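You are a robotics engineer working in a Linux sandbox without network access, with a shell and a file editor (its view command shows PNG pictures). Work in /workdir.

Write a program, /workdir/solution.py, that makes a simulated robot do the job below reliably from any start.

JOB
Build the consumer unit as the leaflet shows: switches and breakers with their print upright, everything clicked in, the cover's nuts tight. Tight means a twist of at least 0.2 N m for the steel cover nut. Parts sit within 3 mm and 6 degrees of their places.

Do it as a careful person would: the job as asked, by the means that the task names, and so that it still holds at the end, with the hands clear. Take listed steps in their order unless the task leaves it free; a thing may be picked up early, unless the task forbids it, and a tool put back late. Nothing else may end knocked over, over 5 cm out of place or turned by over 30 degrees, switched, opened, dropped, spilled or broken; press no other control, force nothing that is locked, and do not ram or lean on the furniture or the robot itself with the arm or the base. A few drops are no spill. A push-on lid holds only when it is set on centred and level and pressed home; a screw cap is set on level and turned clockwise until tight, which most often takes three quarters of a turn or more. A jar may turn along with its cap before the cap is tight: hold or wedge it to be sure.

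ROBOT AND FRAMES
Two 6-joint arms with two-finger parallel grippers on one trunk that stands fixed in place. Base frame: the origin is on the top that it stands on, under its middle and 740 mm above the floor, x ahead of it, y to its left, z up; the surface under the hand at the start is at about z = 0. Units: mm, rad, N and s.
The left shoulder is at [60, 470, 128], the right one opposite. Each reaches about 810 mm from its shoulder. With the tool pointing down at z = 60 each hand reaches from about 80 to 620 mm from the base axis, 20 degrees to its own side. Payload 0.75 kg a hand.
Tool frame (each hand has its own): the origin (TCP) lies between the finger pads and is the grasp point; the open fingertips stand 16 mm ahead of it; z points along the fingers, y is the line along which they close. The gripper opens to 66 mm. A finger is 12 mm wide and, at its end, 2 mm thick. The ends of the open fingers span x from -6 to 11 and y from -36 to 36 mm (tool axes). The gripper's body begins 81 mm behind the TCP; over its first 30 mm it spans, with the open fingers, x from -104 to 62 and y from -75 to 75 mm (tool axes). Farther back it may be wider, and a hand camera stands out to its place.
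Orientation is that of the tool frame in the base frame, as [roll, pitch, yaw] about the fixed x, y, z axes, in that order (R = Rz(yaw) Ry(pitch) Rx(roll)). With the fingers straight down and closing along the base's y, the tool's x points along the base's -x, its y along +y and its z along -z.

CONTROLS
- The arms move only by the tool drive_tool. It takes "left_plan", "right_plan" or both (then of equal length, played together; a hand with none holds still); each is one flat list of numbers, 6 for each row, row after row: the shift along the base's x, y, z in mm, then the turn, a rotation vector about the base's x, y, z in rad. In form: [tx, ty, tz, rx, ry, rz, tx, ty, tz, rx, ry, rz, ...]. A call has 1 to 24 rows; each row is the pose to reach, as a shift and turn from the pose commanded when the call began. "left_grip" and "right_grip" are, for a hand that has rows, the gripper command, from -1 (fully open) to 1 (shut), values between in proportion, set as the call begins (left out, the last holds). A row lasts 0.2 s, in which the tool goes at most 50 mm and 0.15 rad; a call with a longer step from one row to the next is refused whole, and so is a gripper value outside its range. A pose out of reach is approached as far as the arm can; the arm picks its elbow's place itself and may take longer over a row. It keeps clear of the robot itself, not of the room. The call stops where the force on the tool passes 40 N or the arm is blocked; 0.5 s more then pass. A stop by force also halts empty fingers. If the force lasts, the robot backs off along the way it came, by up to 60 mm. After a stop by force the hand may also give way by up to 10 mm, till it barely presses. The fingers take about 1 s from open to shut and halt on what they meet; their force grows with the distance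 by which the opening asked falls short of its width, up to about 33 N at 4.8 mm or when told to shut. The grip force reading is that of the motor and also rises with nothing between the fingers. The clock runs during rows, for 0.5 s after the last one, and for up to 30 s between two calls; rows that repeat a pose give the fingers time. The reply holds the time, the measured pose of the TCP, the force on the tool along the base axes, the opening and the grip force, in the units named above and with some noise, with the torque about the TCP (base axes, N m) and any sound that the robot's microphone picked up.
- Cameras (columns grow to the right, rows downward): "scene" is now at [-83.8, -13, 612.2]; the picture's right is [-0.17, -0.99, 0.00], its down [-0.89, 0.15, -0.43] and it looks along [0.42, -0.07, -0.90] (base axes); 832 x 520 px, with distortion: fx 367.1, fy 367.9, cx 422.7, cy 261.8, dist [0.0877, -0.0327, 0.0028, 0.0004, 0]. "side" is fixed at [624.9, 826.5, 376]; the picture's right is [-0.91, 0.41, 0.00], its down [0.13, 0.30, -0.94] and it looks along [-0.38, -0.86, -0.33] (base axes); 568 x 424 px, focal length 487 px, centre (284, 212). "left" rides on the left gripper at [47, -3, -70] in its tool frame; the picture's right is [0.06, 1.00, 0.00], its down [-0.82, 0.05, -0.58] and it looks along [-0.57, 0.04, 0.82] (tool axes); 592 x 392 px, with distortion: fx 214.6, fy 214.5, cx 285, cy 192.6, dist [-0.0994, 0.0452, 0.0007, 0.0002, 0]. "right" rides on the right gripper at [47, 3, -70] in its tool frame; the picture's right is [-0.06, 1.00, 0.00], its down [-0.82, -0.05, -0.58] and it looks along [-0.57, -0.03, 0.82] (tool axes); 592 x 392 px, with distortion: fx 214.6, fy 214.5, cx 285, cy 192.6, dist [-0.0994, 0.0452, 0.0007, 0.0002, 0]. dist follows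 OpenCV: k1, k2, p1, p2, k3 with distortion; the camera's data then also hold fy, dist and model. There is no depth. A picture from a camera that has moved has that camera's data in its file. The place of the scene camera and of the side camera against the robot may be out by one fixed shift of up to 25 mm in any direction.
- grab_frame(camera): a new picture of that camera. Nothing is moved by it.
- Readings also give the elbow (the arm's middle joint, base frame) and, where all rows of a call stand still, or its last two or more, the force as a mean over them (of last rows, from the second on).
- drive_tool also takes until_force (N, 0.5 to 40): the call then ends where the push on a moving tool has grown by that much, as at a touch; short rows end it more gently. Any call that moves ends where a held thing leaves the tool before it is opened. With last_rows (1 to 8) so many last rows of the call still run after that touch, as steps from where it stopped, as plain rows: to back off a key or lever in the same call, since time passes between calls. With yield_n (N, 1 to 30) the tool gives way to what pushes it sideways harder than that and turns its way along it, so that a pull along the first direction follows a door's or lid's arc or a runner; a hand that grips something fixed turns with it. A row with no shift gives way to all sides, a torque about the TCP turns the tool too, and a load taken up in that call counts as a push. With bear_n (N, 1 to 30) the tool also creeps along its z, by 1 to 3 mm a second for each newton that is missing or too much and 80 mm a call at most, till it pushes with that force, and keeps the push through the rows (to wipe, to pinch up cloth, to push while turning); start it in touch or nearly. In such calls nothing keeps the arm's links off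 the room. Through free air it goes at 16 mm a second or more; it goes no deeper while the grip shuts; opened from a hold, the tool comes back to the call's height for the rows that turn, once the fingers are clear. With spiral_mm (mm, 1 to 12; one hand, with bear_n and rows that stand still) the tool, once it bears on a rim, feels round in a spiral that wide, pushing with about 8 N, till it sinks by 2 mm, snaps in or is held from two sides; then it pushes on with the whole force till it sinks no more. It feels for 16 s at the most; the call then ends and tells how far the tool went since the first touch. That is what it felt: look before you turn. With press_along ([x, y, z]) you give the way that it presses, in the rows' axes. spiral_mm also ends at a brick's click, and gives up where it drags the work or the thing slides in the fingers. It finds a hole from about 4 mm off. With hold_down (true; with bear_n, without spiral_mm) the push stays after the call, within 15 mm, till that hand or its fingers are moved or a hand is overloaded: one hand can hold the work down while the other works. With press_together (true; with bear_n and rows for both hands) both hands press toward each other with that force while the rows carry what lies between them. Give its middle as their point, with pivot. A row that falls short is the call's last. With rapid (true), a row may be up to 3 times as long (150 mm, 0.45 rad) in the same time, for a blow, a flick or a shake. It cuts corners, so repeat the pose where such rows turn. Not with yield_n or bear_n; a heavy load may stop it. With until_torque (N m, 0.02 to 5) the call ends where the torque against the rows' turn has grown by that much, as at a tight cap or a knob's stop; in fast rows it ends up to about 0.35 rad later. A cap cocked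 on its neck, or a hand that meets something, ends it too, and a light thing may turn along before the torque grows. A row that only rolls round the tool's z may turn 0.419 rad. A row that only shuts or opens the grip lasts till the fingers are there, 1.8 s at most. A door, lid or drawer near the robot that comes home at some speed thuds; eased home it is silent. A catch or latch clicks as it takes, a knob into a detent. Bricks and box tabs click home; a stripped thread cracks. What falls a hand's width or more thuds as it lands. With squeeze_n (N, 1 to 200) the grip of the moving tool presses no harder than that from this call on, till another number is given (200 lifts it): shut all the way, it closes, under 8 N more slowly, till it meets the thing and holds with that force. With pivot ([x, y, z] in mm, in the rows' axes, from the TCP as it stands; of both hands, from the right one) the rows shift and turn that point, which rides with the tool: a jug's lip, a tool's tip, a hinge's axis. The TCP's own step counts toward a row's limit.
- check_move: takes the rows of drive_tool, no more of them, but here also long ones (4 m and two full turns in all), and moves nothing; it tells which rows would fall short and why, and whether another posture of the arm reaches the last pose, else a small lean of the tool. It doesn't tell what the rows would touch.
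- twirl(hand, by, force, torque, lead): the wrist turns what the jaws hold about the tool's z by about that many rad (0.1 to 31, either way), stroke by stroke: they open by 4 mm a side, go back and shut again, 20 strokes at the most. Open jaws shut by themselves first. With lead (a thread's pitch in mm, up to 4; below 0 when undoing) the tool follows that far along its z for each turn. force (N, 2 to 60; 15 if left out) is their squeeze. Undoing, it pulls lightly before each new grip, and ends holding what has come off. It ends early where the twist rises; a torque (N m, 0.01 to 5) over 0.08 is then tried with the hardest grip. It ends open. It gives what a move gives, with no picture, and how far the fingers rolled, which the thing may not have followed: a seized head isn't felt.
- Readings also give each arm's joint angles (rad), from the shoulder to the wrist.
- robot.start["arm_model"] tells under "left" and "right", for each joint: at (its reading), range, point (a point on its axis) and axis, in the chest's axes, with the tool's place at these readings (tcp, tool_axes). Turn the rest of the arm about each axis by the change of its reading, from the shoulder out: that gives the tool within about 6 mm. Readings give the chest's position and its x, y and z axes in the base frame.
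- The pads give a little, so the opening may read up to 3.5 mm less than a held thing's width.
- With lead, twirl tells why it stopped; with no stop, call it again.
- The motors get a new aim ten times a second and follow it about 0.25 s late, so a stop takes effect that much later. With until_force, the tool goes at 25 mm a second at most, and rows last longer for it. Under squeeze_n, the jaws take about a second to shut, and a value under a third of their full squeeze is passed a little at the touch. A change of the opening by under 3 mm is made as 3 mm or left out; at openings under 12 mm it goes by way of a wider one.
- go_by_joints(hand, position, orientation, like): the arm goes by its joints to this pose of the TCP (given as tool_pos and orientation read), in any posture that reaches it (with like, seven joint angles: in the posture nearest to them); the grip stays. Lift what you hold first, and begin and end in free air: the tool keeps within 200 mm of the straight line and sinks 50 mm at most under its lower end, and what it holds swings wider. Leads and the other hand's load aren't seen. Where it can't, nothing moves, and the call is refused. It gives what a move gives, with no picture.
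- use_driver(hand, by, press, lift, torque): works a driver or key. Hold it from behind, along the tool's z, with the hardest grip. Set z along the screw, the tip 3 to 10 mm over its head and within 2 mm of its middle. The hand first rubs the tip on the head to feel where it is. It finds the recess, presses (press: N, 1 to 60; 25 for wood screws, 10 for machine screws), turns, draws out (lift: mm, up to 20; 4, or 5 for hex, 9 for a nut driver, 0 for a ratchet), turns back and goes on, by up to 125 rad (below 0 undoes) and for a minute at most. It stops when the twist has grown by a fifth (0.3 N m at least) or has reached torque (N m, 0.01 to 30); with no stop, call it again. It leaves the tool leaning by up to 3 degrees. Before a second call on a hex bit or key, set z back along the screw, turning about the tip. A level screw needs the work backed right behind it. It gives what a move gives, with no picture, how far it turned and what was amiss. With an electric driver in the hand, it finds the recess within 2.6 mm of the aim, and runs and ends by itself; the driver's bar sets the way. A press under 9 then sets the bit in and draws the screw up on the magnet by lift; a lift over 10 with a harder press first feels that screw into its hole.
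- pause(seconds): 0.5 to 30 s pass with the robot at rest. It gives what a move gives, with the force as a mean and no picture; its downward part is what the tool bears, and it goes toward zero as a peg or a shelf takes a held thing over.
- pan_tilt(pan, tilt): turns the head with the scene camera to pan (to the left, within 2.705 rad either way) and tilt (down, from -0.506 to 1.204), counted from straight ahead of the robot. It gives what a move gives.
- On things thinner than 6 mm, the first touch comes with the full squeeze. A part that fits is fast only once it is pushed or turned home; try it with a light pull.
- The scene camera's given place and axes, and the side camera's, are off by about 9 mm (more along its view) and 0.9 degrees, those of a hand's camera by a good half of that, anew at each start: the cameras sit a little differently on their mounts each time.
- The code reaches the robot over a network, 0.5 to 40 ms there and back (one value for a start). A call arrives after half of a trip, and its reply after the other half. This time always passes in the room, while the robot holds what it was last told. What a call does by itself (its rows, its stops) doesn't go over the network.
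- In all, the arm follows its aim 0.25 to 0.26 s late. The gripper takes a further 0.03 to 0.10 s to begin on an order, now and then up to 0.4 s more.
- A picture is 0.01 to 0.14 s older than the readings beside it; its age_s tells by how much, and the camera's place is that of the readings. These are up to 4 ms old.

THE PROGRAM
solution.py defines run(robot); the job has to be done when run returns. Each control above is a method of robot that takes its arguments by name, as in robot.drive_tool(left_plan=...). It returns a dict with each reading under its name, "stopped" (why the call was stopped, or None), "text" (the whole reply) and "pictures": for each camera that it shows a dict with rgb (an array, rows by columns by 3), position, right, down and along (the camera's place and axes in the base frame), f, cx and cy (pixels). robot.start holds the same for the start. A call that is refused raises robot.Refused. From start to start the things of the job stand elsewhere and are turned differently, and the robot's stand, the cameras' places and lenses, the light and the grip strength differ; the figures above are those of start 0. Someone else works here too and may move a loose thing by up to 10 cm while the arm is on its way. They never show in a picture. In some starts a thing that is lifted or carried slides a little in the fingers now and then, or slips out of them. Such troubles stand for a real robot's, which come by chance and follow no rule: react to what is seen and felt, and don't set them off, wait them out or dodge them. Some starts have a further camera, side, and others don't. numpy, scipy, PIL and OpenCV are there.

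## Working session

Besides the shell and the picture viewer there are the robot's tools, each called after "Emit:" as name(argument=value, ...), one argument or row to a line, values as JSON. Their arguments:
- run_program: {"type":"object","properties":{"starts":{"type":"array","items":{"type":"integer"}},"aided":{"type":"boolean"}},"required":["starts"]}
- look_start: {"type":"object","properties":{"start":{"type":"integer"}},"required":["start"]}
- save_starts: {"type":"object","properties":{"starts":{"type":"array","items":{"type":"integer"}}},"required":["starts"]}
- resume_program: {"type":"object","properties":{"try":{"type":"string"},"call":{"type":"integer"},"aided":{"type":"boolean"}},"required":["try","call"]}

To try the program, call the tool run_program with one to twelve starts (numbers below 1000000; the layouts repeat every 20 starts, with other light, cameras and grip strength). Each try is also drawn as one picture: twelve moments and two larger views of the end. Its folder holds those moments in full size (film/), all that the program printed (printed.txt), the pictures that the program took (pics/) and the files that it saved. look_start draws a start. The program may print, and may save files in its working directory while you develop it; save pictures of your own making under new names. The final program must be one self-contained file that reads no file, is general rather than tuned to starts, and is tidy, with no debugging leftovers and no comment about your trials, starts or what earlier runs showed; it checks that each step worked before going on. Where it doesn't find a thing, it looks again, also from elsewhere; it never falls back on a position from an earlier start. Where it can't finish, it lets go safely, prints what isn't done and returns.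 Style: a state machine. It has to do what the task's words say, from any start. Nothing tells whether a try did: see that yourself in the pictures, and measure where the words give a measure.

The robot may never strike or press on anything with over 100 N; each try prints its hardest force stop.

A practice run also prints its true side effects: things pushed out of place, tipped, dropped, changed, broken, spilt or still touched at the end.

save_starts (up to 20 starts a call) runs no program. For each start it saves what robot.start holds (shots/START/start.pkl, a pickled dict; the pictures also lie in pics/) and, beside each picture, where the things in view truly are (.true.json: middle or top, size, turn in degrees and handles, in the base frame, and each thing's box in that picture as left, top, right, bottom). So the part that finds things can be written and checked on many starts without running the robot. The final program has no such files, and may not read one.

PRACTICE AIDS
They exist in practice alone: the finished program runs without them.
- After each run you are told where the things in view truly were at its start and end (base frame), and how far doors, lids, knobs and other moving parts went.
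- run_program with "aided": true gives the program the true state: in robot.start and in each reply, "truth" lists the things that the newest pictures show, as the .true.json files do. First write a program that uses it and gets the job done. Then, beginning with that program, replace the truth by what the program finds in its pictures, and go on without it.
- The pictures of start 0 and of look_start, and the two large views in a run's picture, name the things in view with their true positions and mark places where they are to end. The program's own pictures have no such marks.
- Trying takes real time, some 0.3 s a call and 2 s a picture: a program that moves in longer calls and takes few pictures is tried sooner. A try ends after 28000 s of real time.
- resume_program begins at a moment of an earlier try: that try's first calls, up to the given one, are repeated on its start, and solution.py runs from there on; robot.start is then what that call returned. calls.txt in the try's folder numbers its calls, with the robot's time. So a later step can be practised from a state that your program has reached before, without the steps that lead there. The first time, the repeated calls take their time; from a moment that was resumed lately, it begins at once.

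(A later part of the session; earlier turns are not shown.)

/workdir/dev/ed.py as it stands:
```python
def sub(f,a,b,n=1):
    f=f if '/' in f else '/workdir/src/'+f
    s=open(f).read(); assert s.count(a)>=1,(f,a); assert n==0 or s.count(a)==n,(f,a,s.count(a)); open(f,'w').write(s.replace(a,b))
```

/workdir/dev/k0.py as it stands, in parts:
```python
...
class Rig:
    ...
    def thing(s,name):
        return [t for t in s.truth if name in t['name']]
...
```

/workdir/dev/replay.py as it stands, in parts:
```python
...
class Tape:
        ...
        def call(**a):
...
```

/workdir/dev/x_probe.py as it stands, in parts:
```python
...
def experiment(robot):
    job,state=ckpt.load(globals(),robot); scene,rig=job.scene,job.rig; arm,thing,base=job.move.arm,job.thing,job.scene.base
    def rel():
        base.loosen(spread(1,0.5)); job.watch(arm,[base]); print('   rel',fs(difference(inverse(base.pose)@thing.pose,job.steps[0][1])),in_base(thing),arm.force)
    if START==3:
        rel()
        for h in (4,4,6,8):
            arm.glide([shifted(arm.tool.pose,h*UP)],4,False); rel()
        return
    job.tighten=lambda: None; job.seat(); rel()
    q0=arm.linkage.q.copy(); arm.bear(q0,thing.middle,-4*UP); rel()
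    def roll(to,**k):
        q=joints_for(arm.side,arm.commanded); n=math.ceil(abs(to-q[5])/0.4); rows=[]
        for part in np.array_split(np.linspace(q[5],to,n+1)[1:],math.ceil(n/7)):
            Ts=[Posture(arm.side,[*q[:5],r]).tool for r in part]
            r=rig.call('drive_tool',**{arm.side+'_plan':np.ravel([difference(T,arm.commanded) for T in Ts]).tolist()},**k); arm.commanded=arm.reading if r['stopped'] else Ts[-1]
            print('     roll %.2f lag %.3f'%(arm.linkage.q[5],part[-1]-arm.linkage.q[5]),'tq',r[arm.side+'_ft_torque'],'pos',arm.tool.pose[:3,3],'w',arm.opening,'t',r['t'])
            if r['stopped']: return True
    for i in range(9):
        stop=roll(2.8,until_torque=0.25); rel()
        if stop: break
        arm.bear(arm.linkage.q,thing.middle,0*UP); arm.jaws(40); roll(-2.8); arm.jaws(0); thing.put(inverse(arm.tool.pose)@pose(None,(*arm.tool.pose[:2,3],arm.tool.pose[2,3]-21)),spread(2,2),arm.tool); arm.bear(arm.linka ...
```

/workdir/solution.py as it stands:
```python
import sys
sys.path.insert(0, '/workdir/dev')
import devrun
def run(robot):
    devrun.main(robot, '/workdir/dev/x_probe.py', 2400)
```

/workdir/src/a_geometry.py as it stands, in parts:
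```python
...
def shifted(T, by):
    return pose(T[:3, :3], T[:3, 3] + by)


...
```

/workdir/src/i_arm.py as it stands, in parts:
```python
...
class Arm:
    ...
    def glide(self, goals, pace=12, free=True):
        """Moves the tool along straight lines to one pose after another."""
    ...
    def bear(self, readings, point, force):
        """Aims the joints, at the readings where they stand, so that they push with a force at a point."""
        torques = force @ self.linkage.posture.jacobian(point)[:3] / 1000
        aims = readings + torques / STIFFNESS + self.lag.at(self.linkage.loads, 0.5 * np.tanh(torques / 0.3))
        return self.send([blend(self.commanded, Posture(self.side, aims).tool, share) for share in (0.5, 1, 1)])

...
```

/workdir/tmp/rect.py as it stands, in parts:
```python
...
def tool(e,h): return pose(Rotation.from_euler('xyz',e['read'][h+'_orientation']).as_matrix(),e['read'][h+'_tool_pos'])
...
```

View /workdir/start0/pics/000_scene.png

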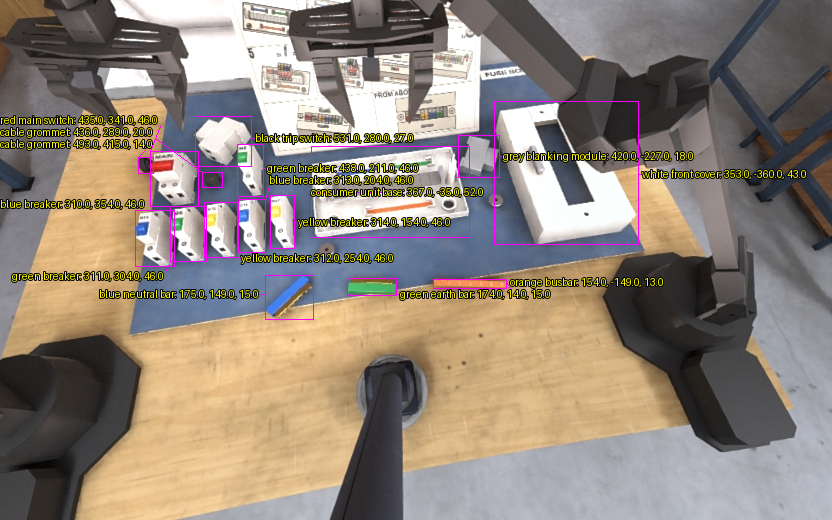

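```bash
cd /workdir; grep -n -A22 "== seat.*busbar" runs/013_start{0,6,8,12,17,19}/out.txt | cut -c1-220 | grep -v track; grep -n -A22 "== seat.*earth" runs/013_start*/out.txt | cut -c1-220 | grep -v track; ls runs; ls runs/005_start0/pics
```

```text
runs/013_start12/out.txt:54:== seat  #36 t66 busbar
runs/013_start12/out.txt-59-   align [-0.5 -1.1 2.8|0.6 0.2 0.0] -> [0.1 0.0 -0.2|1.1 -0.0 -0.0] 1 nudges
runs/013_start12/out.txt-60-   lower [0.2 -0.1 1.7|-0.1 -0.1 -0.1] read [-1.3  0.9  1.6]
runs/013_start12/out.txt-61-== press  #43 t77 busbar
runs/013_start12/out.txt-62-   bear [ -0.0  -0.0 -18.0] read [-1.9  2.6 14.7] |15| moved [ 0.0  0.2 -1.2] 
runs/013_start12/out.txt-63-   bear [ -0.0  -0.0 -25.0] read [ 2.0 -2.4 25.4] |26| moved [ 0.0 -0.0 -0.1] 
runs/013_start12/out.txt-64-   bear [ -0.0  -0.0 -30.0] read [ 6.9 -8.4 32.3] |34| moved [ 0.1 -0.0  0.0] 
runs/013_start12/out.txt-65-   bear [ -0.0  -0.0 -34.0] read [ 4.6 -6.6 35.4] |36| moved [ 0.0 -0.0 -0.1] 
runs/013_start12/out.txt-66-   bear [-0.0 -0.0 -2.0] read [-1.2  2.5  1.8] |3| moved [-0.1 -0.1  0.3] 
runs/013_start12/out.txt-67-== release  #48 t83 busbar
runs/013_start12/out.txt-68-== check  #50 t86 busbar
runs/013_start12/out.txt-71-   seated [-0.2 -0.5 -1.2|-3.3 0.8 0.0] TRUE in base [ 14.7 -40.7   4.0] tilt 0 yaw -91.0 base [417.0, 63.0, 52.0] -91.0
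runs/013_start12/out.txt-72-== choose  #51 t86 
runs/013_start12/out.txt-73-== inspect  #51 t86 cover
runs/013_start12/out.txt-74-   adopt #54 cover m0.96 c0.98 n450 [ 330.7 -342.2   41.9] err[-4.3 -2.2 -0.1] tilt 5/6
runs/013_start12/out.txt-75-== plan  #54 t94 cover
runs/013_start12/out.txt-76-   -> pick right grip z [-0.5  0.0 -0.9] w 12 tilt 30 at [ 326.0 -398.2   73.5] tight 30.0 q [  5.0  10.0 114.0  14.0  83.0  13.0]
runs/013_start17/out.txt:53:== seat  #36 t57 earth bar
runs/013_start17/out.txt-58-   align [2.0 -2.5 1.5|0.8 -0.6 -0.3] -> [-0.1 -0.4 0.1|0.9 0.0 0.5] 1 nudges
runs/013_start17/out.txt-61-   align [0.0 -0.4 0.1|1.3 -0.0 0.5] -> [-0.4 -1.1 -0.3|0.7 0.5 0.7] 6 nudges
runs/013_start17/out.txt-64-   align [-0.4 -1.0 -0.4|0.8 0.5 0.8] -> [-0.1 0.2 0.3|1.3 0.2 0.6] 6 nudges
runs/013_start17/out.txt-65-   lower [1.1 -0.5 5.1|0.1 -0.5 -0.5] read [ 4.8 -2.5  5.8]
runs/013_start17/out.txt-68-   align [-1.0 0.7 1.9|-0.1 0.2 -0.0] -> [0.6 -0.4 0.8|-0.1 -0.3 -0.3] 3 nudges
runs/013_start17/out.txt-71-   align [0.4 -0.2 0.8|-0.2 -0.2 -0.3] -> [0.4 -0.2 0.8|-0.2 -0.2 -0.3] 0 nudges
runs/013_start17/out.txt-72-   lower [0.4 0.6 1.5|0.1 -0.2 -0.0] read [ 5.8 -5.7  1.5]
runs/013_start17/out.txt-73-== press  #66 t94 earth bar
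runs/013_start17/out.txt-74-   !! #67 drive_tool  ['heard: snap']
runs/013_start17/out.txt-75-   bear [ -0.0  -0.0 -18.0] read [ 5.2 -6.3 11.4] |14| moved [-0.7  0.4 -1.2] 
002_start1
003_start4
004_start4
005_start0
005_start11
005_start13
005_start2
006_start1
006_start2
006_start3
006_start5
007_start24
007_start4
007_start7
007_start8
008_start1
008_start2
008_start3
009_start1
009_start12
009_start14
009_start2
009_start3
009_start5
009_start6
009_start9
010_start0
011_start0
012_start1
012_start10
012_start12
012_start15
012_start17
012_start19
012_start2
012_start3
012_start6
012_start8
013_start0
013_start1
013_start12
013_start17
013_start19
013_start3
013_start6
013_start8
014_start3
000_left.json
000_left.png
000_right.json
000_right.png
000_scene.json
000_scene.png
000_side.json
000_side.png
005_scene.json
005_scene.png
006_left.json
006_left.png
007_right.json
007_right.png
010_left.json
010_left.png
013_left.json
013_left.png
017_left.json
017_left.png
020_left.json
020_left.png
024_left.json
024_left.png
029_right.json
029_right.png
032_right.json
032_right.png
035_right.json
035_right.png
039_right.json
039_right.png
043_right.json
043_right.png
```

```bash
cd /workdir; python3 -c "
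import cv2
for r in ('005_start0',):
    im=cv2.imread(f'runs/{r}/pics/005_scene.png'); print(im.shape)
    c=im[0:200,200:520]
    cv2.imwrite('tmp/a.png',cv2.resize(c,None,fx=4.5,fy=4.5,interpolation=cv2.INTER_CUBIC))
"; ls runs/002_start1/pics runs/003_start4/pics | head -60; cat dev/mont.py
```

```text
(520, 832, 3)
runs/002_start1/pics:
000_left.json
000_left.png
000_right.json
000_right.png
000_scene.json
000_scene.png
000_side.json
000_side.png
001_scene.json
001_scene.png
003_right.json
003_right.png
006_right.json
006_right.png
009_right.json
009_right.png

runs/003_start4/pics:
000_left.json
000_left.png
000_right.json
000_right.png
000_scene.json
000_scene.png
000_side.json
000_side.png
002_left.json
002_left.png
004_left.json
004_left.png
007_left.json
007_left.png
009_left.json
009_left.png
011_left.json
011_left.png
013_left.json
013_left.png
016_left.json
016_left.png
018_left.json
018_left.png
020_left.json
020_left.png
023_left.json
023_left.png
025_left.json
025_left.png
027_left.json
027_left.png
029_left.json
029_left.png
032_left.json
032_left.png
034_left.json
034_left.png
037_left.json
037_left.png
039_left.json
import sys; sys.path.insert(0,'/workdir/dev')
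import numpy as np,cv2,pickle
def montage(ims,out='/workdir/tmp/a.png',cols=2,labels=None):
    h=max(i.shape[0] for i in ims); w=max(i.shape[1] for i in ims); rows=-(-len(ims)//cols)
    M=np.zeros((rows*h,cols*w,3),np.uint8)
    for k,i in enumerate(ims):
        i=np.ascontiguousarray(i).copy()
        if labels: cv2.putText(i,str(labels[k]),(4,16),0,0.55,(255,255,0),2)
        M[k//cols*h:k//cols*h+i.shape[0],k%cols*w:k%cols*w+i.shape[1]]=i
    cv2.imwrite(out,M[...,::-1])
if __name__=='__main__':
    from k0 import load
    L=load(sys.argv[1]); idx=eval(sys.argv[2]); sc=float(sys.argv[3]) if len(sys.argv)>3 else 1; cols=int(sys.argv[4]) if len(sys.argv)>4 else 2
    crop=eval(sys.argv[5]) if len(sys.argv)>5 else (0,0,2000,2000)
    montage([cv2.resize(L[i]['pic']['rgb'][crop[1]:crop[3],crop[0]:crop[2]],None,fx=sc,fy=sc,interpolation=cv2.INTER_CUBIC if sc>=1 else cv2.INTER_AREA) for i in idx],cols=cols,labels=[f"{i} {L[i]['tag']}" for i in idx])
```

View /workdir/tmp/a.png

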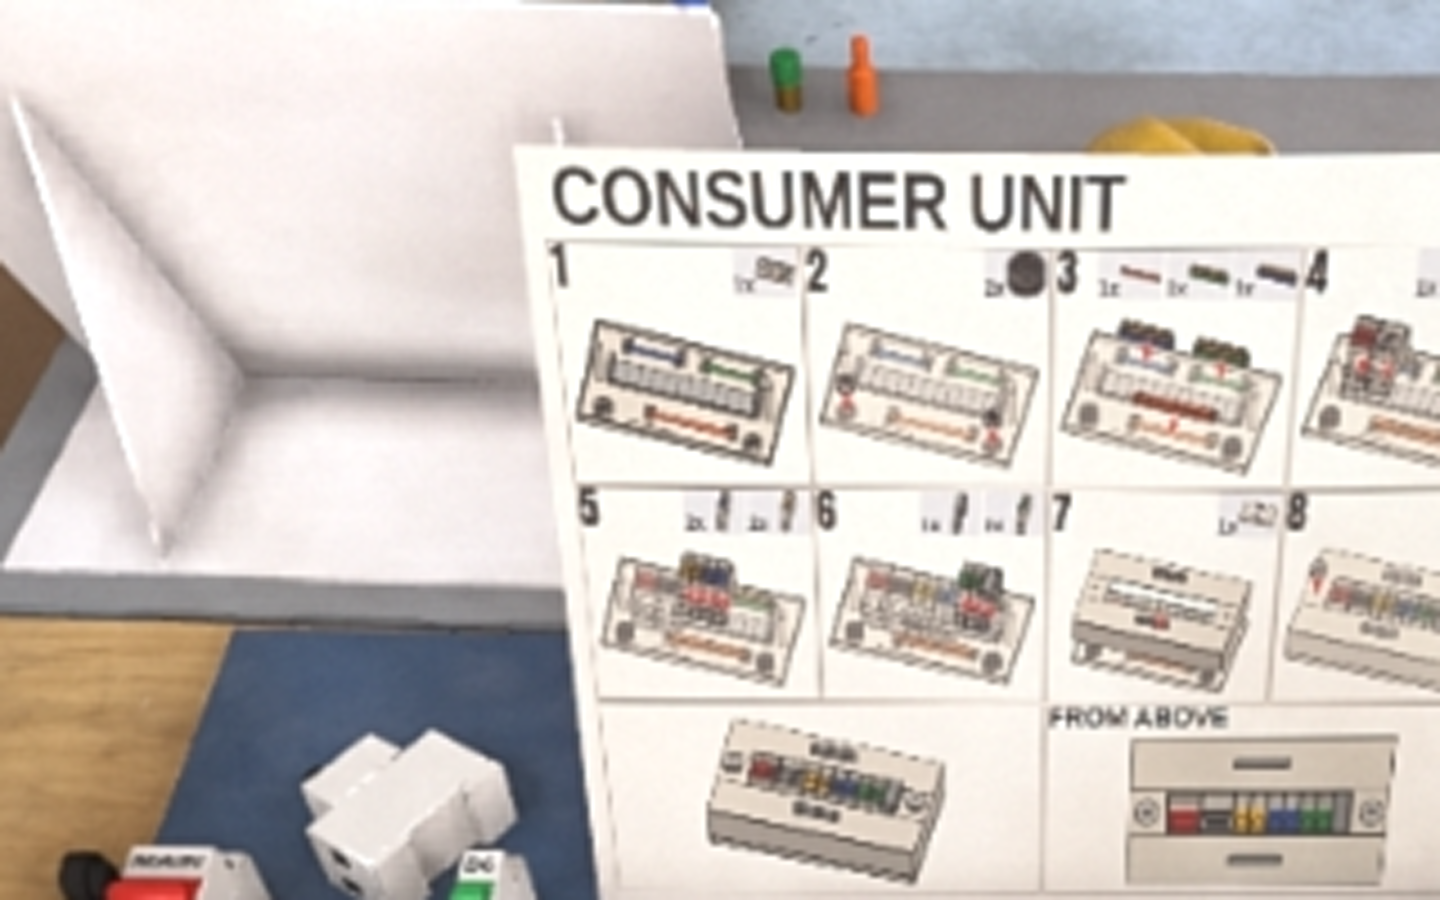

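```bash
cd /workdir; ls runs/014_start3 runs/014_start3/film; python3 -c "
import cv2,numpy as np
im=cv2.imread('runs/014_start3/film.png'); print(im.shape)
ims=[]
for r in ('005_start0','005_start2','005_start13'):
    im=cv2.imread(f'runs/{r}/pics/005_scene.png'); ims.append(cv2.resize(im[90:330,60:760],None,fx=2.2,fy=2.2,interpolation=cv2.INTER_CUBIC))
cv2.imwrite('tmp/a.png',np.vstack(ims[:2]))
"; grep -il snap runs/00*/printed.txt runs/00*/*.txt
```

```text
runs/014_start3:
calls.txt
dev_hooks.py
dev_x_probe.py
film
film.png
out.txt
pics
printed.txt
replies.pkl
solution.py
src.py

runs/014_start3/film:
00_0s.png
01_13s.png
02_21s.png
03_27s.png
04_32s.png
05_39s.png
06_46s.png
07_51s.png
08_56s.png
09_62s.png
10_68s.png
11_72s.png
(1000, 1280, 3)
runs/007_start4/printed.txt
runs/007_start4/printed.txt[ WARN:0@0.187] global loadsave.cpp:275 findDecoder imread_('runs/005_start2/pics/005_scene.png'): can't open/read file: check file path/integrity
Traceback (most recent call last):
  File "<string>", line 6, in <module>
    im=cv2.imread(f'runs/{r}/pics/005_scene.png'); ims.append(cv2.resize(im[90:330,60:760],None,fx=2.2,fy=2.2,interpolation=cv2.INTER_CUBIC))
                                                                         ~~^^^^^^^^^^^^^^^
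TypeError: 'NoneType' object is not subscriptable
```

View /workdir/tmp/a.png

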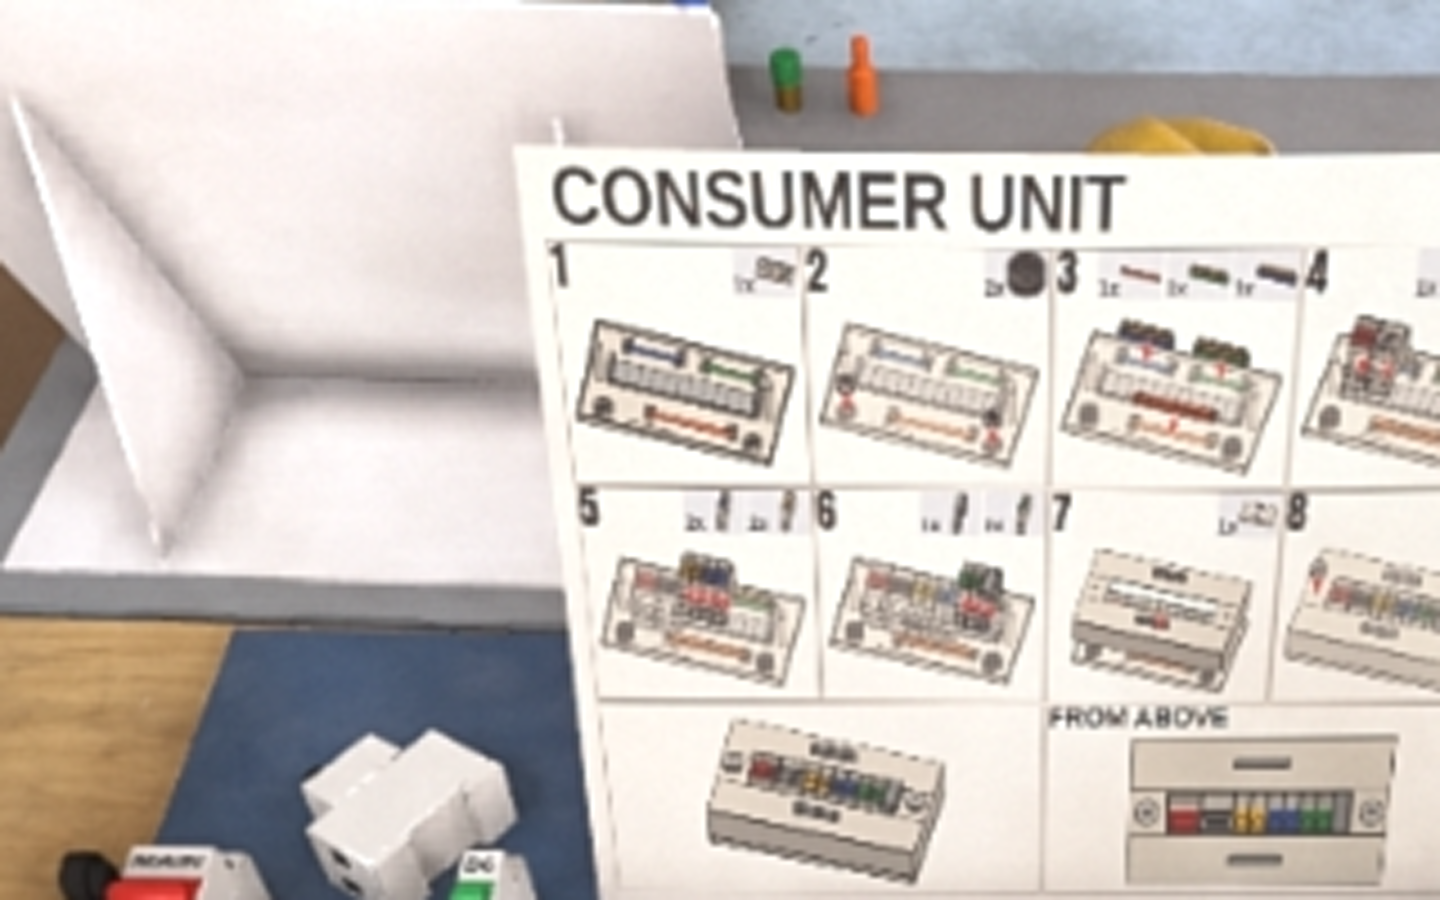

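View /workdir/runs/014_start3/film.png

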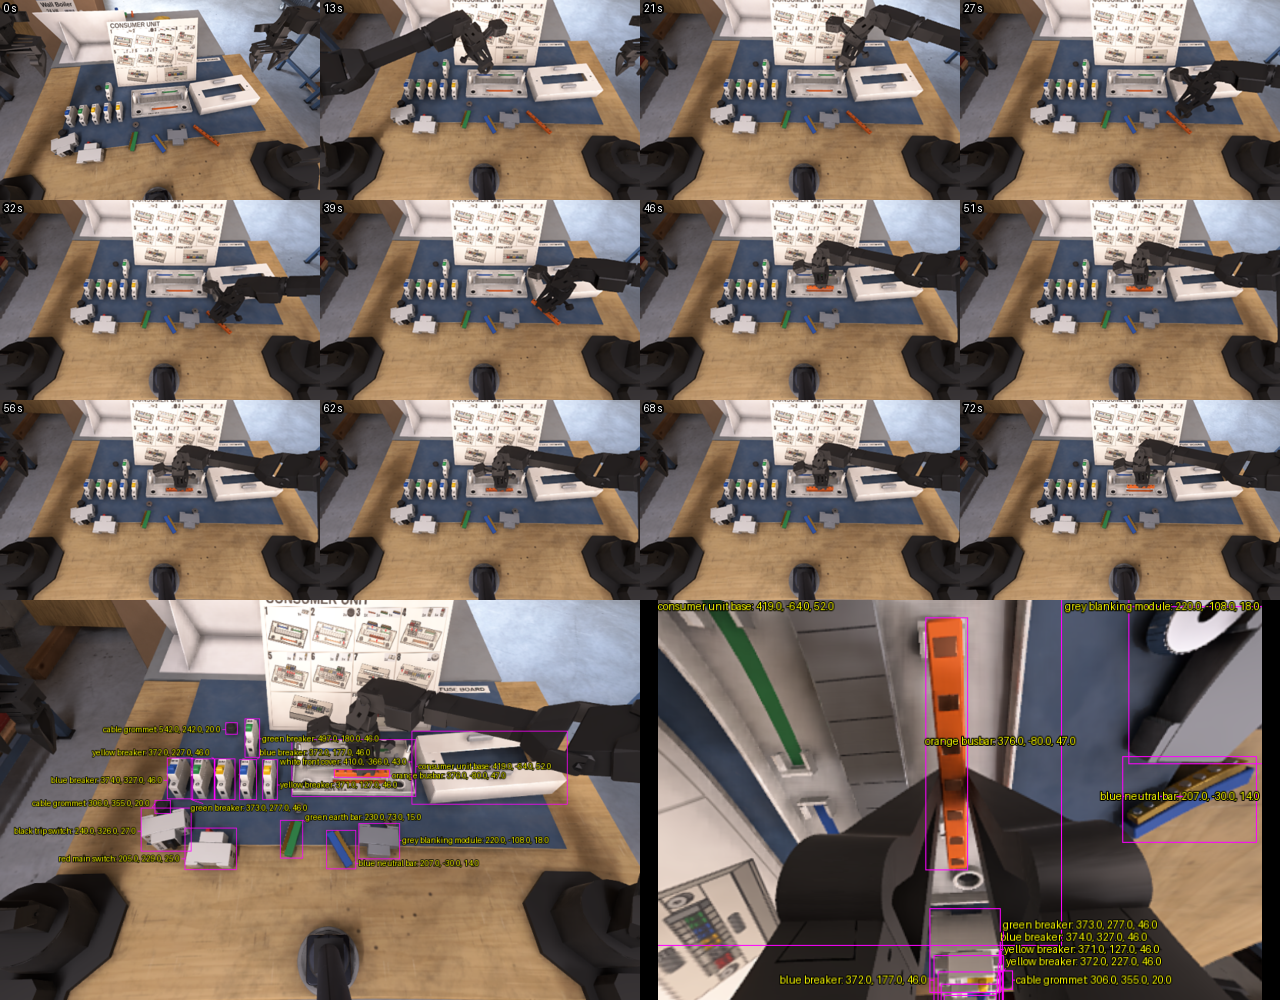

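```bash
cd /workdir; python3 - <<'E'
import sys; sys.path.insert(0,'dev')
from ed import sub
sub('dev/x_probe.py',"""        rel()
        for h in (4,4,6,8):
            arm.glide([shifted(arm.tool.pose,h*UP)],4,False); rel()
        return
""","""        side=arm.side; z=lambda: print('   z %.2f'%arm.reading[2,3],arm.force,arm.opening)
        z()
        for f in (3,6,10,15): arm.bear(arm.linkage.q,thing.middle,-f*UP); z()
        r=rig.call('drive_tool',**{side+'_plan':[0]*6*12},bear_n=30); print(r['text'][:600]); z()
        r=rig.call('drive_tool',**{side+'_plan':np.ravel([[0,0,-4*i,0,0,0] for i in range(1,12)]).tolist()}); print(r['text'][:600]); z()
        arm.commanded=arm.reading; rel()
        arm.glide([shifted(arm.tool.pose,8*UP)],4,False); rel()
        return
""")
E
```

```text
(no output)
```

Emit:
resume_program(
  try="013_start3",
  call=42,
  aided=true,
)

```text
start 3: the program ran to its end; ended at 75 s after 9 calls; force stops 1, the hardest at 43 N; side effects: cu bus is still touched; picture: runs/015_start3/film.png
truly, at the start (base frame, mm): consumer unit base middle [419.0, -64.0, 52.0], turned -91.0 degrees; orange busbar middle [215.0, -228.0, 16.0], turned 39.0 degrees; white front cover middle [410.0, -366.0, 43.0], turned 95.0 degrees; cable grommet middle [542.0, 242.0, 20.0], turned 4.0 degrees; cable grommet middle [306.0, 355.0, 20.0], turned 89.0 degrees; blue neutral bar middle [207.0, -30.0, 14.0], turned 30.0 degrees; green earth bar middle [230.0, 73.0, 15.0], turned 166.0 degrees; red main switch middle [205.0, 229.0, 25.0], turned 177.0 degrees; black trip switch middle [240.0, 326.0, 27.0], turned -174.0 degrees; yellow breaker middle [372.0, 227.0, 46.0], turned -91.0 degrees; yellow breaker middle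 [371.0, 127.0, 46.0], turned -91.0 degrees; blue breaker middle [374.0, 327.0, 46.0], turned -91.0 degrees; blue breaker middle [372.0, 177.0, 46.0], turned -91.0 degrees; green breaker middle [373.0, 277.0, 46.0], turned -91.0 degrees; green breaker middle [497.0, 180.0, 46.0], turned -91.0 degrees; grey blanking module middle [220.0, -108.0, 18.0], turned 175.0 degrees
truly, at the end (base frame, mm): consumer unit base middle [419.0, -64.0, 52.0], turned -91.0 degrees; orange busbar middle [381.0, -75.0, 41.0], turned 89.0 degrees; white front cover middle [410.0, -366.0, 43.0], turned 95.0 degrees; cable grommet middle [542.0, 242.0, 20.0], turned 4.0 degrees; cable grommet middle [306.0, 355.0, 20.0], turned 89.0 degrees; blue neutral bar middle [207.0, -30.0, 14.0], turned 30.0 degrees; green earth bar middle [230.0, 73.0, 15.0], turned 166.0 degrees; red main switch middle [205.0, 229.0, 25.0], turned 177.0 degrees; black trip switch middle [240.0, 326.0, 27.0], turned -174.0 degrees; yellow breaker middle [372.0, 227.0, 46.0], turned -91.0 degrees; yellow breaker middle [371.0, 127.0, 46.0], turned -91.0 degrees; blue breaker middle [374.0, 327.0, 46.0], turned -91.0 degrees; blue breaker middle [372.0, 177.0, 46.0], turned -91.0 degrees; green breaker middle [373.0, 277.0, 46.0], turned -91.0 degrees; green breaker middle [497.0, 180.0, 46.0], turned -91.0 degrees; grey blanking module middle [220.0, -108.0, 18.0], turned 175.0 degrees
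```

Emit:
resume_program(
  try="013_start1",
  call=51,
  aided=true,
)

```text
start 1: the program ran to its end; ended at 194 s after 83 calls; force stops 0; side effects: cu nut1 is still touched; picture: runs/016_start1/film.png
truly, at the start (base frame, mm): consumer unit base middle [409.0, -60.0, 52.0], turned -91.0 degrees; orange busbar middle [255.0, -33.0, 16.0], turned -35.0 degrees; white front cover middle [328.0, -436.0, 43.0], turned -135.0 degrees; cable grommet middle [578.0, 180.0, 20.0], turned -42.0 degrees; cable grommet middle [242.0, 238.0, 20.0], turned -144.0 degrees; blue neutral bar middle [196.0, 66.0, 13.0], turned 156.0 degrees; green earth bar middle [202.0, -194.0, 15.0], turned -107.0 degrees; red main switch middle [565.0, 261.0, 27.0], turned 90.0 degrees; black trip switch middle [288.0, 385.0, 25.0], turned 89.0 degrees; yellow breaker middle [363.0, 231.0, 46.0], turned -91.0 degrees; yellow breaker middle [362.0, 131.0, 46.0], turned -91.0 degrees; blue breaker middle [365.0, 331.0, 46.0], turned -91.0 degrees; blue breaker middle [362.0, 181.0, 46.0], turned -91.0 degrees; green breaker middle [364.0, 281.0, 46.0], turned -91.0 degrees; green breaker middle [487.0, 184.0, 46.0], turned -91.0 degrees; grey blanking module middle [406.0, -245.0, 42.0], turned -91.0 degrees
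truly, at the end (base frame, mm): consumer unit base middle [407.0, -61.0, 52.0], turned -92.0 degrees; orange busbar middle [255.0, -33.0, 16.0], turned -35.0 degrees; white front cover middle [327.0, -434.0, 43.0], turned -136.0 degrees; cable grommet middle [578.0, 180.0, 20.0], turned -42.0 degrees; cable grommet middle [242.0, 238.0, 20.0], turned -144.0 degrees; blue neutral bar middle [196.0, 66.0, 13.0], turned 156.0 degrees; green earth bar middle [202.0, -194.0, 15.0], turned -107.0 degrees; red main switch middle [565.0, 261.0, 27.0], turned 88.0 degrees; black trip switch middle [288.0, 385.0, 25.0], turned 89.0 degrees; yellow breaker middle [363.0, 231.0, 46.0], turned -91.0 degrees; yellow breaker middle [362.0, 131.0, 46.0], turned -91.0 degrees; blue breaker middle [365.0, 331.0, 46.0], turned -91.0 degrees; blue breaker middle [362.0, 181.0, 46.0], turned -91.0 degrees; green breaker middle [364.0, 281.0, 46.0], turned -91.0 degrees; green breaker middle [487.0, 184.0, 46.0], turned -91.0 degrees; grey blanking module middle [406.0, -245.0, 42.0], turned -91.0 degrees
```

```bash
cd /workdir; cat runs/015_start3/out.txt; cat runs/016_start1/out.txt | cut -c1-200
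```

```text
   z 36.00 [1.1 1.5 2.1] 11.0
   bear [-0.0 -0.0 -3.0] read [4.8 6.1 5.5] |10| moved [0.0 0.1 0.1] 
   z 36.10 [4.8 6.1 5.5] 11.0
   bear [-0.0 -0.0 -6.0] read [0.7 1.4 5.8] |6| moved [-0.1  0.0 -0.0] 
   z 36.10 [0.7 1.4 5.8] 11.0
   bear [ -0.0  -0.0 -10.0] read [ 0.7  1.0 11.0] |11| moved [-0.0  0.0 -0.1] 
   z 36.00 [ 0.7  1.0 11.0] 11.0
   bear [ -0.0  -0.0 -15.0] read [ 2.4  3.8 14.7] |15| moved [0.0 0.0 0.0] 
   z 36.00 [ 2.4  3.8 14.7] 11.0
t: 71.8
left_tool_pos: [291.4, 463.6, 231.1]
left_orientation: [-3.094, -0.038, -3.103]
left_force: [1.0, -0.8, -0.7]
left_mean force: [1.18, 0.11, 0.59]
left_ft_torque: [-0.01, 0.05, -0.1]
left_gripper_width: 66.1
left_grasp_force: 0.1
left_joint angles: [-0.014, -0.398, 0.0, 1.96, 0.049, 1.616, 0.026]
left_elbow: [-0.7, 469.0, 428.1]
right_tool_pos: [375.7, -71.5, 35.8]
right_orientation: [-3.137, 0.019, -1.632]
right_force: [0.0, 0.3, 30.9]
right_mean force: [0.25, 0.24, 29.98]
right_ft_torque: [-0.55, 0.27, 0.04]
right_gripper_width: 11.0
right_grasp_force: 33.0
right_joint angles: [0.897,
   z 35.80 [ 0.0  0.3 30.9] 11.0
   !! #6 drive_tool stopped in row 5 (right hand): the force on the tool passed its limit at 43 N (the readings are from after the stop); the commanded pose is now the measured one []
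t: 73.2
left_tool_pos: [291.4, 463.7, 231.1]
left_orientation: [-3.094, -0.038, -3.103]
left_force: [0.1, 0.8, 0.9]
left_ft_torque: [-0.02, 0.05, -0.08]
left_gripper_width: 66.1
left_grasp_force: 0.0
left_joint angles: [-0.014, -0.398, 0.0, 1.96, 0.049, 1.616, 0.026]
left_elbow: [-0.7, 469.0, 428.1]
right_tool_pos: [375.8, -71.4, 33.9]
right_orientation: [-3.134, 0.025, -1.632]
right_force: [-4.5, -6.3, -1.0]
right_ft_torque: [0.23, -0.07, 0.01]
right_gripper_width: 11.0
right_grasp_force: 33.4
right_joint angles: [0.897, 0.618, 0.0, 1.307, 0.009, 1.192, -0.616]
right_elbow: [198.8, -296.0, 33
   z 33.90 [-4.5 -6.3 -1.0] 11.0
   track #7 busbar m0.83 c0.85 n233 [-0.4 0.1 1.6|0.4 1.2 -0.0] err[ 0.7  0.5 -0.7] tilt 0/0
   track #7 base m0.91 c0.84 n456 [-0.4 -0.0 0.1|0.2 0.2 -0.0] err[ 0.8 -0.4 -0.5] tilt 0/0
   rel [-0.2 0.1 -1.0|0.5 0.5 -179.8] TRUE in base [ 15.7 -41.7   4.0] tilt 0 yaw 89.0 base [419.0, -64.0, 52.0] -91.0 [-4.5 -6.3 -1.0]
   track #9 busbar m0.93 c0.83 n222 [-0.3 0.1 0.5|0.6 0.0 -0.1] err[ 0.2 -0.1 -0.3] tilt 1/2
   track #9 base m0.94 c0.87 n498 [0.1 -0.1 -0.1|-0.0 -0.1 0.2] err[ 0.7 -0.4 -0.6] tilt 0/0
   rel [-4.2 3.7 20.5|1.6 -1.3 179.9] TRUE in base [ 11.7 -37.8  25.0] tilt 2 yaw 89.0 base [419.0, -64.0, 52.0] -91.0 [ 1.8  2.6 -5.3]
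END cpu 3
== seat  #0 t87 nut
   track #2 nut m0.90 c0.98 n50 [-0.0 -0.1 -0.2|-0.7 -0.2 0.1] 
   track #2 base m0.94 c0.95 n362 [-0.7 -3.2 -0.6|-0.8 -0.4 0.7] err[ 2.2 -2.3 -0.5] tilt 0/0
   track #4 nut m0.89 c0.97 n54 [0.0 0.1 -0.1|0.5 0.0 -0.2] 
   track #4 base m0.94 c0.96 n373 [0.2 0.2 -0.3|-0.2 -0.1 -0.1] err[ 2.2 -2.4 -0.5] tilt 0/0
   align [-0.3 -0.1 2.8|0.3 -0.1 -0.2] -> [-0.2 -0.3 -0.5|0.1 -0.1 0.5] 1 nudges
   lower [-1.1 -0.4 8.3|0.4 0.1 -0.0] read [ 0.1  0.6 15.9]
   track #10 nut m0.92 c0.97 n52 [0.1 -0.1 -0.1|-1.0 -0.3 0.0] 
   track #10 base m0.94 c0.95 n343 [-0.0 -0.4 -0.4|-0.1 -0.1 -0.0] err[ 3.0 -2.3 -0.7] tilt 0/0
   rel [-0.5 -0.6 7.4|-0.4 -0.2 30.0]  [ 0.1  0.6 15.9]
   bear [-0.0 -0.0 -4.0] read [-1.7 -2.6  4.6] |6| moved [ 0.0 -0.0  0.2] 
   track #12 nut m0.94 c0.97 n54 [0.1 -0.0 -0.0|-0.1 -0.2 -0.2] 
   track #12 base m0.94 c0.95 n334 [-0.0 -0.0 0.0|0.0 -0.0 -0.0] err[ 2.0 -2.2 -0.7] tilt 0/0
   rel [-0.3 -0.6 7.5|-0.5 -0.4 29.9]  [-1.7 -2.6  4.6]
     roll 2.78 lag 0.016 tq [0.0, 0.16, 0.12] pos [ 407.0 -184.5  103.4] w 24.2 t 103.5
   track #14 nut m0.99 c0.95 n59 [0.0 -0.1 0.2|-2.1 -0.2 0.1] 
   track #14 base m0.97 c0.92 n411 [-2.9 1.3 2.5|-0.2 1.1 -0.1] err[ 2.7 -2.1 -0.3] tilt 0/0
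   rel [1.5 -1.9 7.8|0.2 2.2 -120.3]  [-0.1 -1.2 10.1]
   bear [0.0 0.0 0.0] read [-2.7 -2.1 -3.4] |5| moved [-0.1  0.0  0.1] 
     roll 0.01 lag -0.016 tq [-0.02, 0.09, -0.13] pos [ 405.4 -187.0  103.6] w 40.3 t 107.6
     roll -2.79 lag -0.011 tq [0.04, -0.12, -0.1] pos [ 407.2 -186.3  103.8] w 40.3 t 109.5
   shut 24.7
   bear [-0.0 -0.0 -4.0] read [-0.3 -0.1  4.6] |5| moved [ 0.0  0.1 -0.1] 
   track #21 nut m0.91 c0.96 n57 [0.6 0.2 0.5|0.2 -0.4 1.0] 
   track #21 base m0.92 c0.89 n520 [-1.0 0.5 1.5|1.0 0.4 0.3] err[ 2.3 -2.1  0.2] tilt 1/0
   rel [0.7 -1.9 8.0|-0.8 -0.2 92.2]  [-0.3 -0.1  4.6]
     roll -0.01 lag 0.016 tq [0.39, -0.05, 0.11] pos [ 406.3 -183.7  102.4] w 24.7 t 114.7
     roll 2.79 lag 0.014 tq [0.19, 0.06, 0.14] pos [ 405.3 -185.6  102.1] w 24.7 t 116.6
   track #24 nut m0.93 c0.93 n52 [-0.2 -0.1 0.4|0.2 -2.3 0.4] 
   track #24 base m0.96 c0.92 n414 [-0.5 -0.2 1.0|-0.5 0.4 -0.7] err[ 3.4 -1.1  0.5] tilt 1/0
   rel [1.1 -1.9 7.1|1.5 -0.2 133.3]  [1.3 0.2 5.1]
   bear [0.0 0.0 0.0] read [-2.4 -2.7  0.7] |4| moved [ 0.0 -0.1  0.1] 
     roll -0.00 lag -0.002 tq [-0.04, 0.03, -0.07] pos [ 402.7 -187.4  102.4] w 39.5 t 121.0
     roll -2.78 lag -0.016 tq [-0.04, 0.07, -0.12] pos [ 406.1 -186.8  102.5] w 39.5 t 122.9
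   shut 25.0
   bear [-0.0 -0.0 -4.0] read [-2.3 -2.4  3.6] |5| moved [ 0.0  0.0 -0.1] 
   track #31 nut m0.93 c0.98 n53 [0.0 -0.1 0.6|-0.8 -0.6 -0.5] 
   track #31 base m0.94 c0.89 n538 [0.1 -0.1 0.2|0.9 -0.0 0.3] err[ 2.7 -1.1  0.5] tilt 1/0
   rel [0.7 -1.7 6.9|-1.4 -1.0 91.1]  [-2.3 -2.4  3.6]
     roll -0.01 lag 0.010 tq [0.36, -0.05, 0.12] pos [ 405.2 -184.1  101.6] w 25.0 t 128.3
     roll 2.78 lag 0.015 tq [0.07, 0.11, 0.14] pos [ 404.8 -185.4  101.0] w 25.0 t 130.2
   track #34 nut m0.95 c0.95 n55 [-0.1 -0.0 0.3|0.6 -1.9 0.2] 
   track #34 base m0.96 c0.91 n415 [-0.3 -0.4 0.4|-0.7 0.2 -0.5] err[ 2.9 -1.2  0.6] tilt 1/0
   rel [1.2 -1.8 6.2|1.3 -0.5 132.0]  [1.5 1.1 5.4]
   bear [0.0 0.0 0.0] read [-0.1  0.0 -0.7] |1| moved [ 0.0 -0.1 -0.0] 
     roll 0.00 lag -0.010 tq [0.05, -0.03, -0.08] pos [ 403.4 -187.7  101.3] w 39.8 t 134.5
     roll -2.78 lag -0.016 tq [0.01, 0.07, -0.13] pos [ 406.4 -186.2  101.3] w 39.8 t 136.4
   shut 24.2
   bear [-0.0 -0.0 -4.0] read [-2.3 -2.5  3.7] |5| moved [-0.0 -0.0 -0.1] 
   track #41 nut m0.94 c0.97 n51 [-1.4 -0.6 0.8|-0.6 0.6 1.3] 
   track #41 base m0.93 c0.88 n544 [0.5 -0.5 -0.1|0.6 -0.2 0.3] err[ 3.2 -1.3  0.6] tilt 1/0
   rel [0.7 -1.8 6.1|-2.2 0.2 93.0]  [-2.3 -2.5  3.7]
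     roll -0.02 lag 0.018 tq [0.16, 0.13, 0.13] pos [ 404.0 -185.5  100.7] w 24.2 t 141.2
     roll 2.79 lag 0.014 tq [0.11, 0.18, 0.12] pos [ 405.4 -184.1  100.2] w 24.2 t 143.2
   track #44 nut m0.96 c0.93 n51 [-0.2 -0.2 0.5|0.2 -3.2 0.0] 
   track #44 base m0.95 c0.91 n417 [-0.3 0.5 0.5|-0.8 0.2 -0.6] err[ 3.9 -1.3  0.7] tilt 1/0
   rel [1.1 -1.7 5.6|1.8 -0.9 133.9]  [6.2 3.6 5.4]
   bear [0.0 0.0 0.0] read [ 0.2  0.7 -0.1] |1| moved [ 0.0 -0.0  0.1] 
     roll -0.00 lag -0.005 tq [-0.03, -0.07, -0.09] pos [ 403.9 -186.0  100.4] w 40.3 t 147.4
     roll -2.79 lag -0.014 tq [0.03, -0.1, -0.07] pos [ 405.7 -185.8  100.3] w 40.3 t 149.3
   shut 24.7
   bear [-0.0 -0.0 -4.0] read [-3.2 -1.3  2.2] |4| moved [ 0.0  0.1 -0.1] 
   track #51 nut m0.90 c0.98 n48 [-0.7 -0.1 0.5|2.0 -1.2 0.0] 
   track #51 base m0.92 c0.88 n530 [0.1 -0.4 -0.1|0.6 -0.1 0.4] err[ 3.3 -1.3  0.7] tilt 1/0
   rel [0.5 -1.8 5.1|1.4 0.7 91.8]  [-3.2 -1.3  2.2]
     roll -0.01 lag 0.015 tq [0.38, -0.15, 0.13] pos [ 404.3 -185.0   99.5] w 24.7 t 154.7
     roll 2.78 lag 0.015 tq [0.11, 0.02, 0.14] pos [ 404.4 -185.0   99.0] w 24.4 t 156.6
   track #54 nut m0.93 c0.94 n47 [-0.3 -0.3 0.8|-1.0 -1.3 0.4] 
   track #54 base m0.94 c0.91 n411 [-0.0 -0.4 0.2|-0.6 0.1 -0.3] err[ 3.4 -1.4  0.7] tilt 1/0
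   rel [1.2 -1.9 4.4|2.2 1.2 132.7]  [1.7 1.7 4.2]
   bear [0.0 0.0 0.0] read [-2.2 -1.7  0.5] |3| moved [ 0.0 -0.0 -0.0] 
     roll 0.01 lag -0.015 tq [-0.01, 0.08, -0.11] pos [ 402.9 -186.7   99.4] w 40.3 t 160.9
     roll -2.78 lag -0.015 tq [0.09, 0.0, -0.07] pos [ 404.9 -185.9   99.4] w 40.3 t 162.8
   shut 25.0
   bear [-0.0 -0.0 -4.0] read [-2.7 -2.2  2.7] |4| moved [-0.0 -0.0 -0.1] 
   track #61 nut m0.92 c0.97 n49 [-1.7 -0.7 0.9|-0.9 0.0 1.0] 
   track #61 base m0.93 c0.88 n541 [0.4 -0.5 -0.4|0.6 -0.1 0.2] err[ 2.8 -1.4  0.5] tilt 1/0
   rel [0.7 -1.8 4.3|-1.8 -0.5 93.0]  [-2.7 -2.2  2.7]
     roll -0.01 lag 0.010 tq [0.16, 0.11, 0.16] pos [ 403.4 -185.7   98.3] w 25.0 t 168.5
     roll 2.78 lag 0.017 tq [0.16, 0.15, 0.09] pos [ 404.6 -184.4   97.4] w 24.7 t 170.4
   track #64 nut m0.93 c0.96 n49 [0.1 -0.1 1.0|0.2 -2.7 0.8] 
   track #64 base m0.95 c0.92 n414 [0.0 0.5 0.1|-0.7 0.0 -0.4] err[ 3.4 -1.4  0.5] tilt 1/0
   rel [1.4 -2.0 3.4|2.0 -0.7 134.6]  [3.6 1.7 2.0]
   bear [0.0 0.0 0.0] read [ 0.7  0.7 -0.3] |1| moved [ 0.0 -0.0  0.0] 
     roll 0.00 lag -0.010 tq [0.05, -0.06, -0.13] pos [ 403.2 -187.0   97.7] w 39.8 t 174.7
     roll -2.79 lag -0.011 tq [0.11, -0.06, -0.1] pos [ 405.6 -185.0   97.8] w 39.8 t 176.7
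   shut 24.7
   bear [-0.0 -0.0 -4.0] read [2.1 2.4 6.7] |7| moved [ 0.0  0.1 -0.1] 
   track #71 nut m0.89 c0.97 n44 [-2.0 -0.8 2.0|2.4 -1.6 -0.7] 
   track #71 base m0.92 c0.89 n545 [0.4 -0.4 -0.1|0.7 -0.1 0.4] err[ 2.8 -1.6  0.4] tilt 1/0
   rel [0.6 -1.5 3.7|2.1 0.9 91.3]  [2.1 2.4 6.7]
     roll -0.01 lag 0.015 tq [0.06, 0.23, 0.12] pos [ 403.1 -186.0   97.2] w 24.7 t 181.0
     roll 2.78 lag 0.017 tq [-0.02, 0.18, 0.12] pos [ 404.6 -183.9   96.7] w 24.7 t 182.9
   track #74 nut m0.92 c0.95 n43 [0.1 -0.1 0.3|-1.4 -1.0 0.7] 
   track #74 base m0.95 c0.90 n414 [-0.2 0.2 0.1|-0.6 0.0 -0.3] err[ 3.2 -1.5  0.4] tilt 1/0
   rel [1.1 -1.8 3.0|2.7 0.9 132.8]  [3.0 2.4 4.5]
   bear [0.0 0.0 0.0] read [ 0.9  0.4 -0.2] |1| moved [ 0.0 -0.1  0.1] 
     roll 0.01 lag -0.015 tq [0.02, -0.09, -0.09] pos [ 402.8 -187.2   96.7] w 39.8 t 187.1
     roll -2.79 lag -0.011 tq [0.02, -0.1, -0.12] pos [ 405.4 -185.2   96.8] w 39.8 t 189.0
   shut 24.4
   bear [-0.0 -0.0 -4.0] read [-1.7 -1.2  3.0] |4| moved [-0.0  0.0 -0.1] 
   track #81 nut m0.91 c0.98 n43 [-2.1 -0.6 1.3|2.3 -0.7 -0.3] 
   track #81 base m0.93 c0.88 n551 [0.4 -0.4 -0.1|0.6 0.0 0.4] err[ 2.6 -1.7  0.3] tilt 1/0
   rel [0.6 -2.0 2.3|1.4 1.5 91.7]  [-1.7 -1.2  3.0]
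   !! #82 drive_tool stopped in row 5 (right hand): the torque grew by the amount asked; the commanded pose is now the measured one []
     roll -1.24 lag 1.239 tq [0.03, -0.18, -0.26] pos [ 405.7 -188.6   96.8] w 24.7 t 193.6
   track #83 nut m0.95 c0.94 n48 [-2.0 -0.9 1.3|-0.4 1.9 0.4] 
   track #83 base m0.93 c0.96 n363 [0.8 -0.7 -0.0|-0.1 0.2 0.0] err[ 2.1 -2.2  0.2] tilt 1/0
   rel [-0.6 -0.2 3.8|1.7 -2.3 2.7]  [1.1 0.8 2.6]
END cpu 7
```

```bash
cd /workdir; for r in 014_start3 015_start3 016_start1; do stat -c '%y %n' runs/$r/solution.py runs/$r/src.py runs/$r/out.txt runs/$r/film.png; done; tail -5 runs/016_start1/calls.txt | cut -c1-200; grep -A1 "seated" runs/013_start*/out.txt | grep seated | cut -c1-200
```

```text
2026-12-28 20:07:31.523262834 +0000 runs/014_start3/solution.py
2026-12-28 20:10:13.612910061 +0000 runs/014_start3/src.py
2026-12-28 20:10:53.616908265 +0000 runs/014_start3/out.txt
1970-01-01 00:00:00.000000000 +0000 runs/014_start3/film.png
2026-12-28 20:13:36.256148322 +0000 runs/015_start3/solution.py
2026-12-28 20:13:42.984900659 +0000 runs/015_start3/src.py
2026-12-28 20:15:08.968896797 +0000 runs/015_start3/out.txt
1970-01-01 00:00:00.000000000 +0000 runs/015_start3/film.png
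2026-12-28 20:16:49.000663847 +0000 runs/016_start1/solution.py
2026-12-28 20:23:02.069773426 +0000 runs/016_start1/src.py
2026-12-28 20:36:25.172839484 +0000 runs/016_start1/out.txt
1970-01-01 00:00:00.000000000 +0000 runs/016_start1/film.png
130 190.1 s drive_tool
131 191.3 s drive_tool
132 191.3 s grab_frame
133 193.6 s drive_tool
134 193.6 s grab_frame
runs/013_start0/out.txt:   seated [-0.3 0.4 -1.3|2.3 1.9 -0.4] TRUE in base [-107.9  -52.1    5.5] tilt 0 yaw 74.0 base [367.0, -35.0, 52.0] -89.0
runs/013_start12/out.txt:   seated [-0.2 -0.5 -1.2|-3.3 0.8 0.0] TRUE in base [ 14.7 -40.7   4.0] tilt 0 yaw -91.0 base [417.0, 63.0, 52.0] -91.0
runs/013_start17/out.txt:   seated [-0.2 0.7 0.0|-0.0 -0.0 -0.0] TRUE in base [55.0 57.0  4.3] tilt 0 yaw -90.0 base [421.0, 9.0, 52.0] -90.0
runs/013_start17/out.txt:   seated [-0.1 -1.1 -2.0|1.6 1.8 -1.2] TRUE in base [-108.0  -52.0    5.5] tilt 0 yaw -27.0 base [421.0, 9.0, 52.0] -90.0
runs/013_start3/out.txt:   seated [0.1 -0.6 -1.8|0.4 1.2 0.0] TRUE in base [ 15.7 -41.7   4.0] tilt 0 yaw 89.0 base [419.0, -64.0, 52.0] -91.0
runs/013_start6/out.txt:   seated [0.6 0.0 -1.3|1.4 -1.0 -0.2] TRUE in base [-81.0   1.0  19.0] tilt 0 yaw -90.0 base [405.0, -58.0, 52.0] -90.0
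runs/013_start6/out.txt:   seated [2.6 -0.2 -1.1|0.9 1.1 0.0] TRUE in base [-42.0   0.0  19.0] tilt 0 yaw -90.0 base [405.0, -58.0, 52.0] -90.0
runs/013_start6/out.txt:   seated [1.0 0.0 -1.0|0.7 -0.4 0.9] TRUE in base [-18.0   1.0  19.0] tilt 0 yaw -90.0 base [405.0, -58.0, 52.0] -90.0
runs/013_start8/out.txt:   seated [-0.9 -0.1 -0.7|0.8 1.2 0.3] TRUE in base [-18.0  -0.6  19.0] tilt 0 yaw -92.0 base [402.0, -28.0, 52.0] -92.0
runs/013_start8/out.txt:   seated [-0.6 -0.1 0.3|0.8 1.2 -0.2] TRUE in base [ 0.0 -0.0 20.0] tilt 0 yaw -92.0 base [402.0, -28.0, 52.0] -92.0
runs/013_start8/out.txt:   seated [-0.9 -0.6 -0.0|0.7 1.3 -0.3] TRUE in base [18.0 -0.4 20.0] tilt 0 yaw -92.0 base [402.0, -28.0, 52.0] -92.0
```

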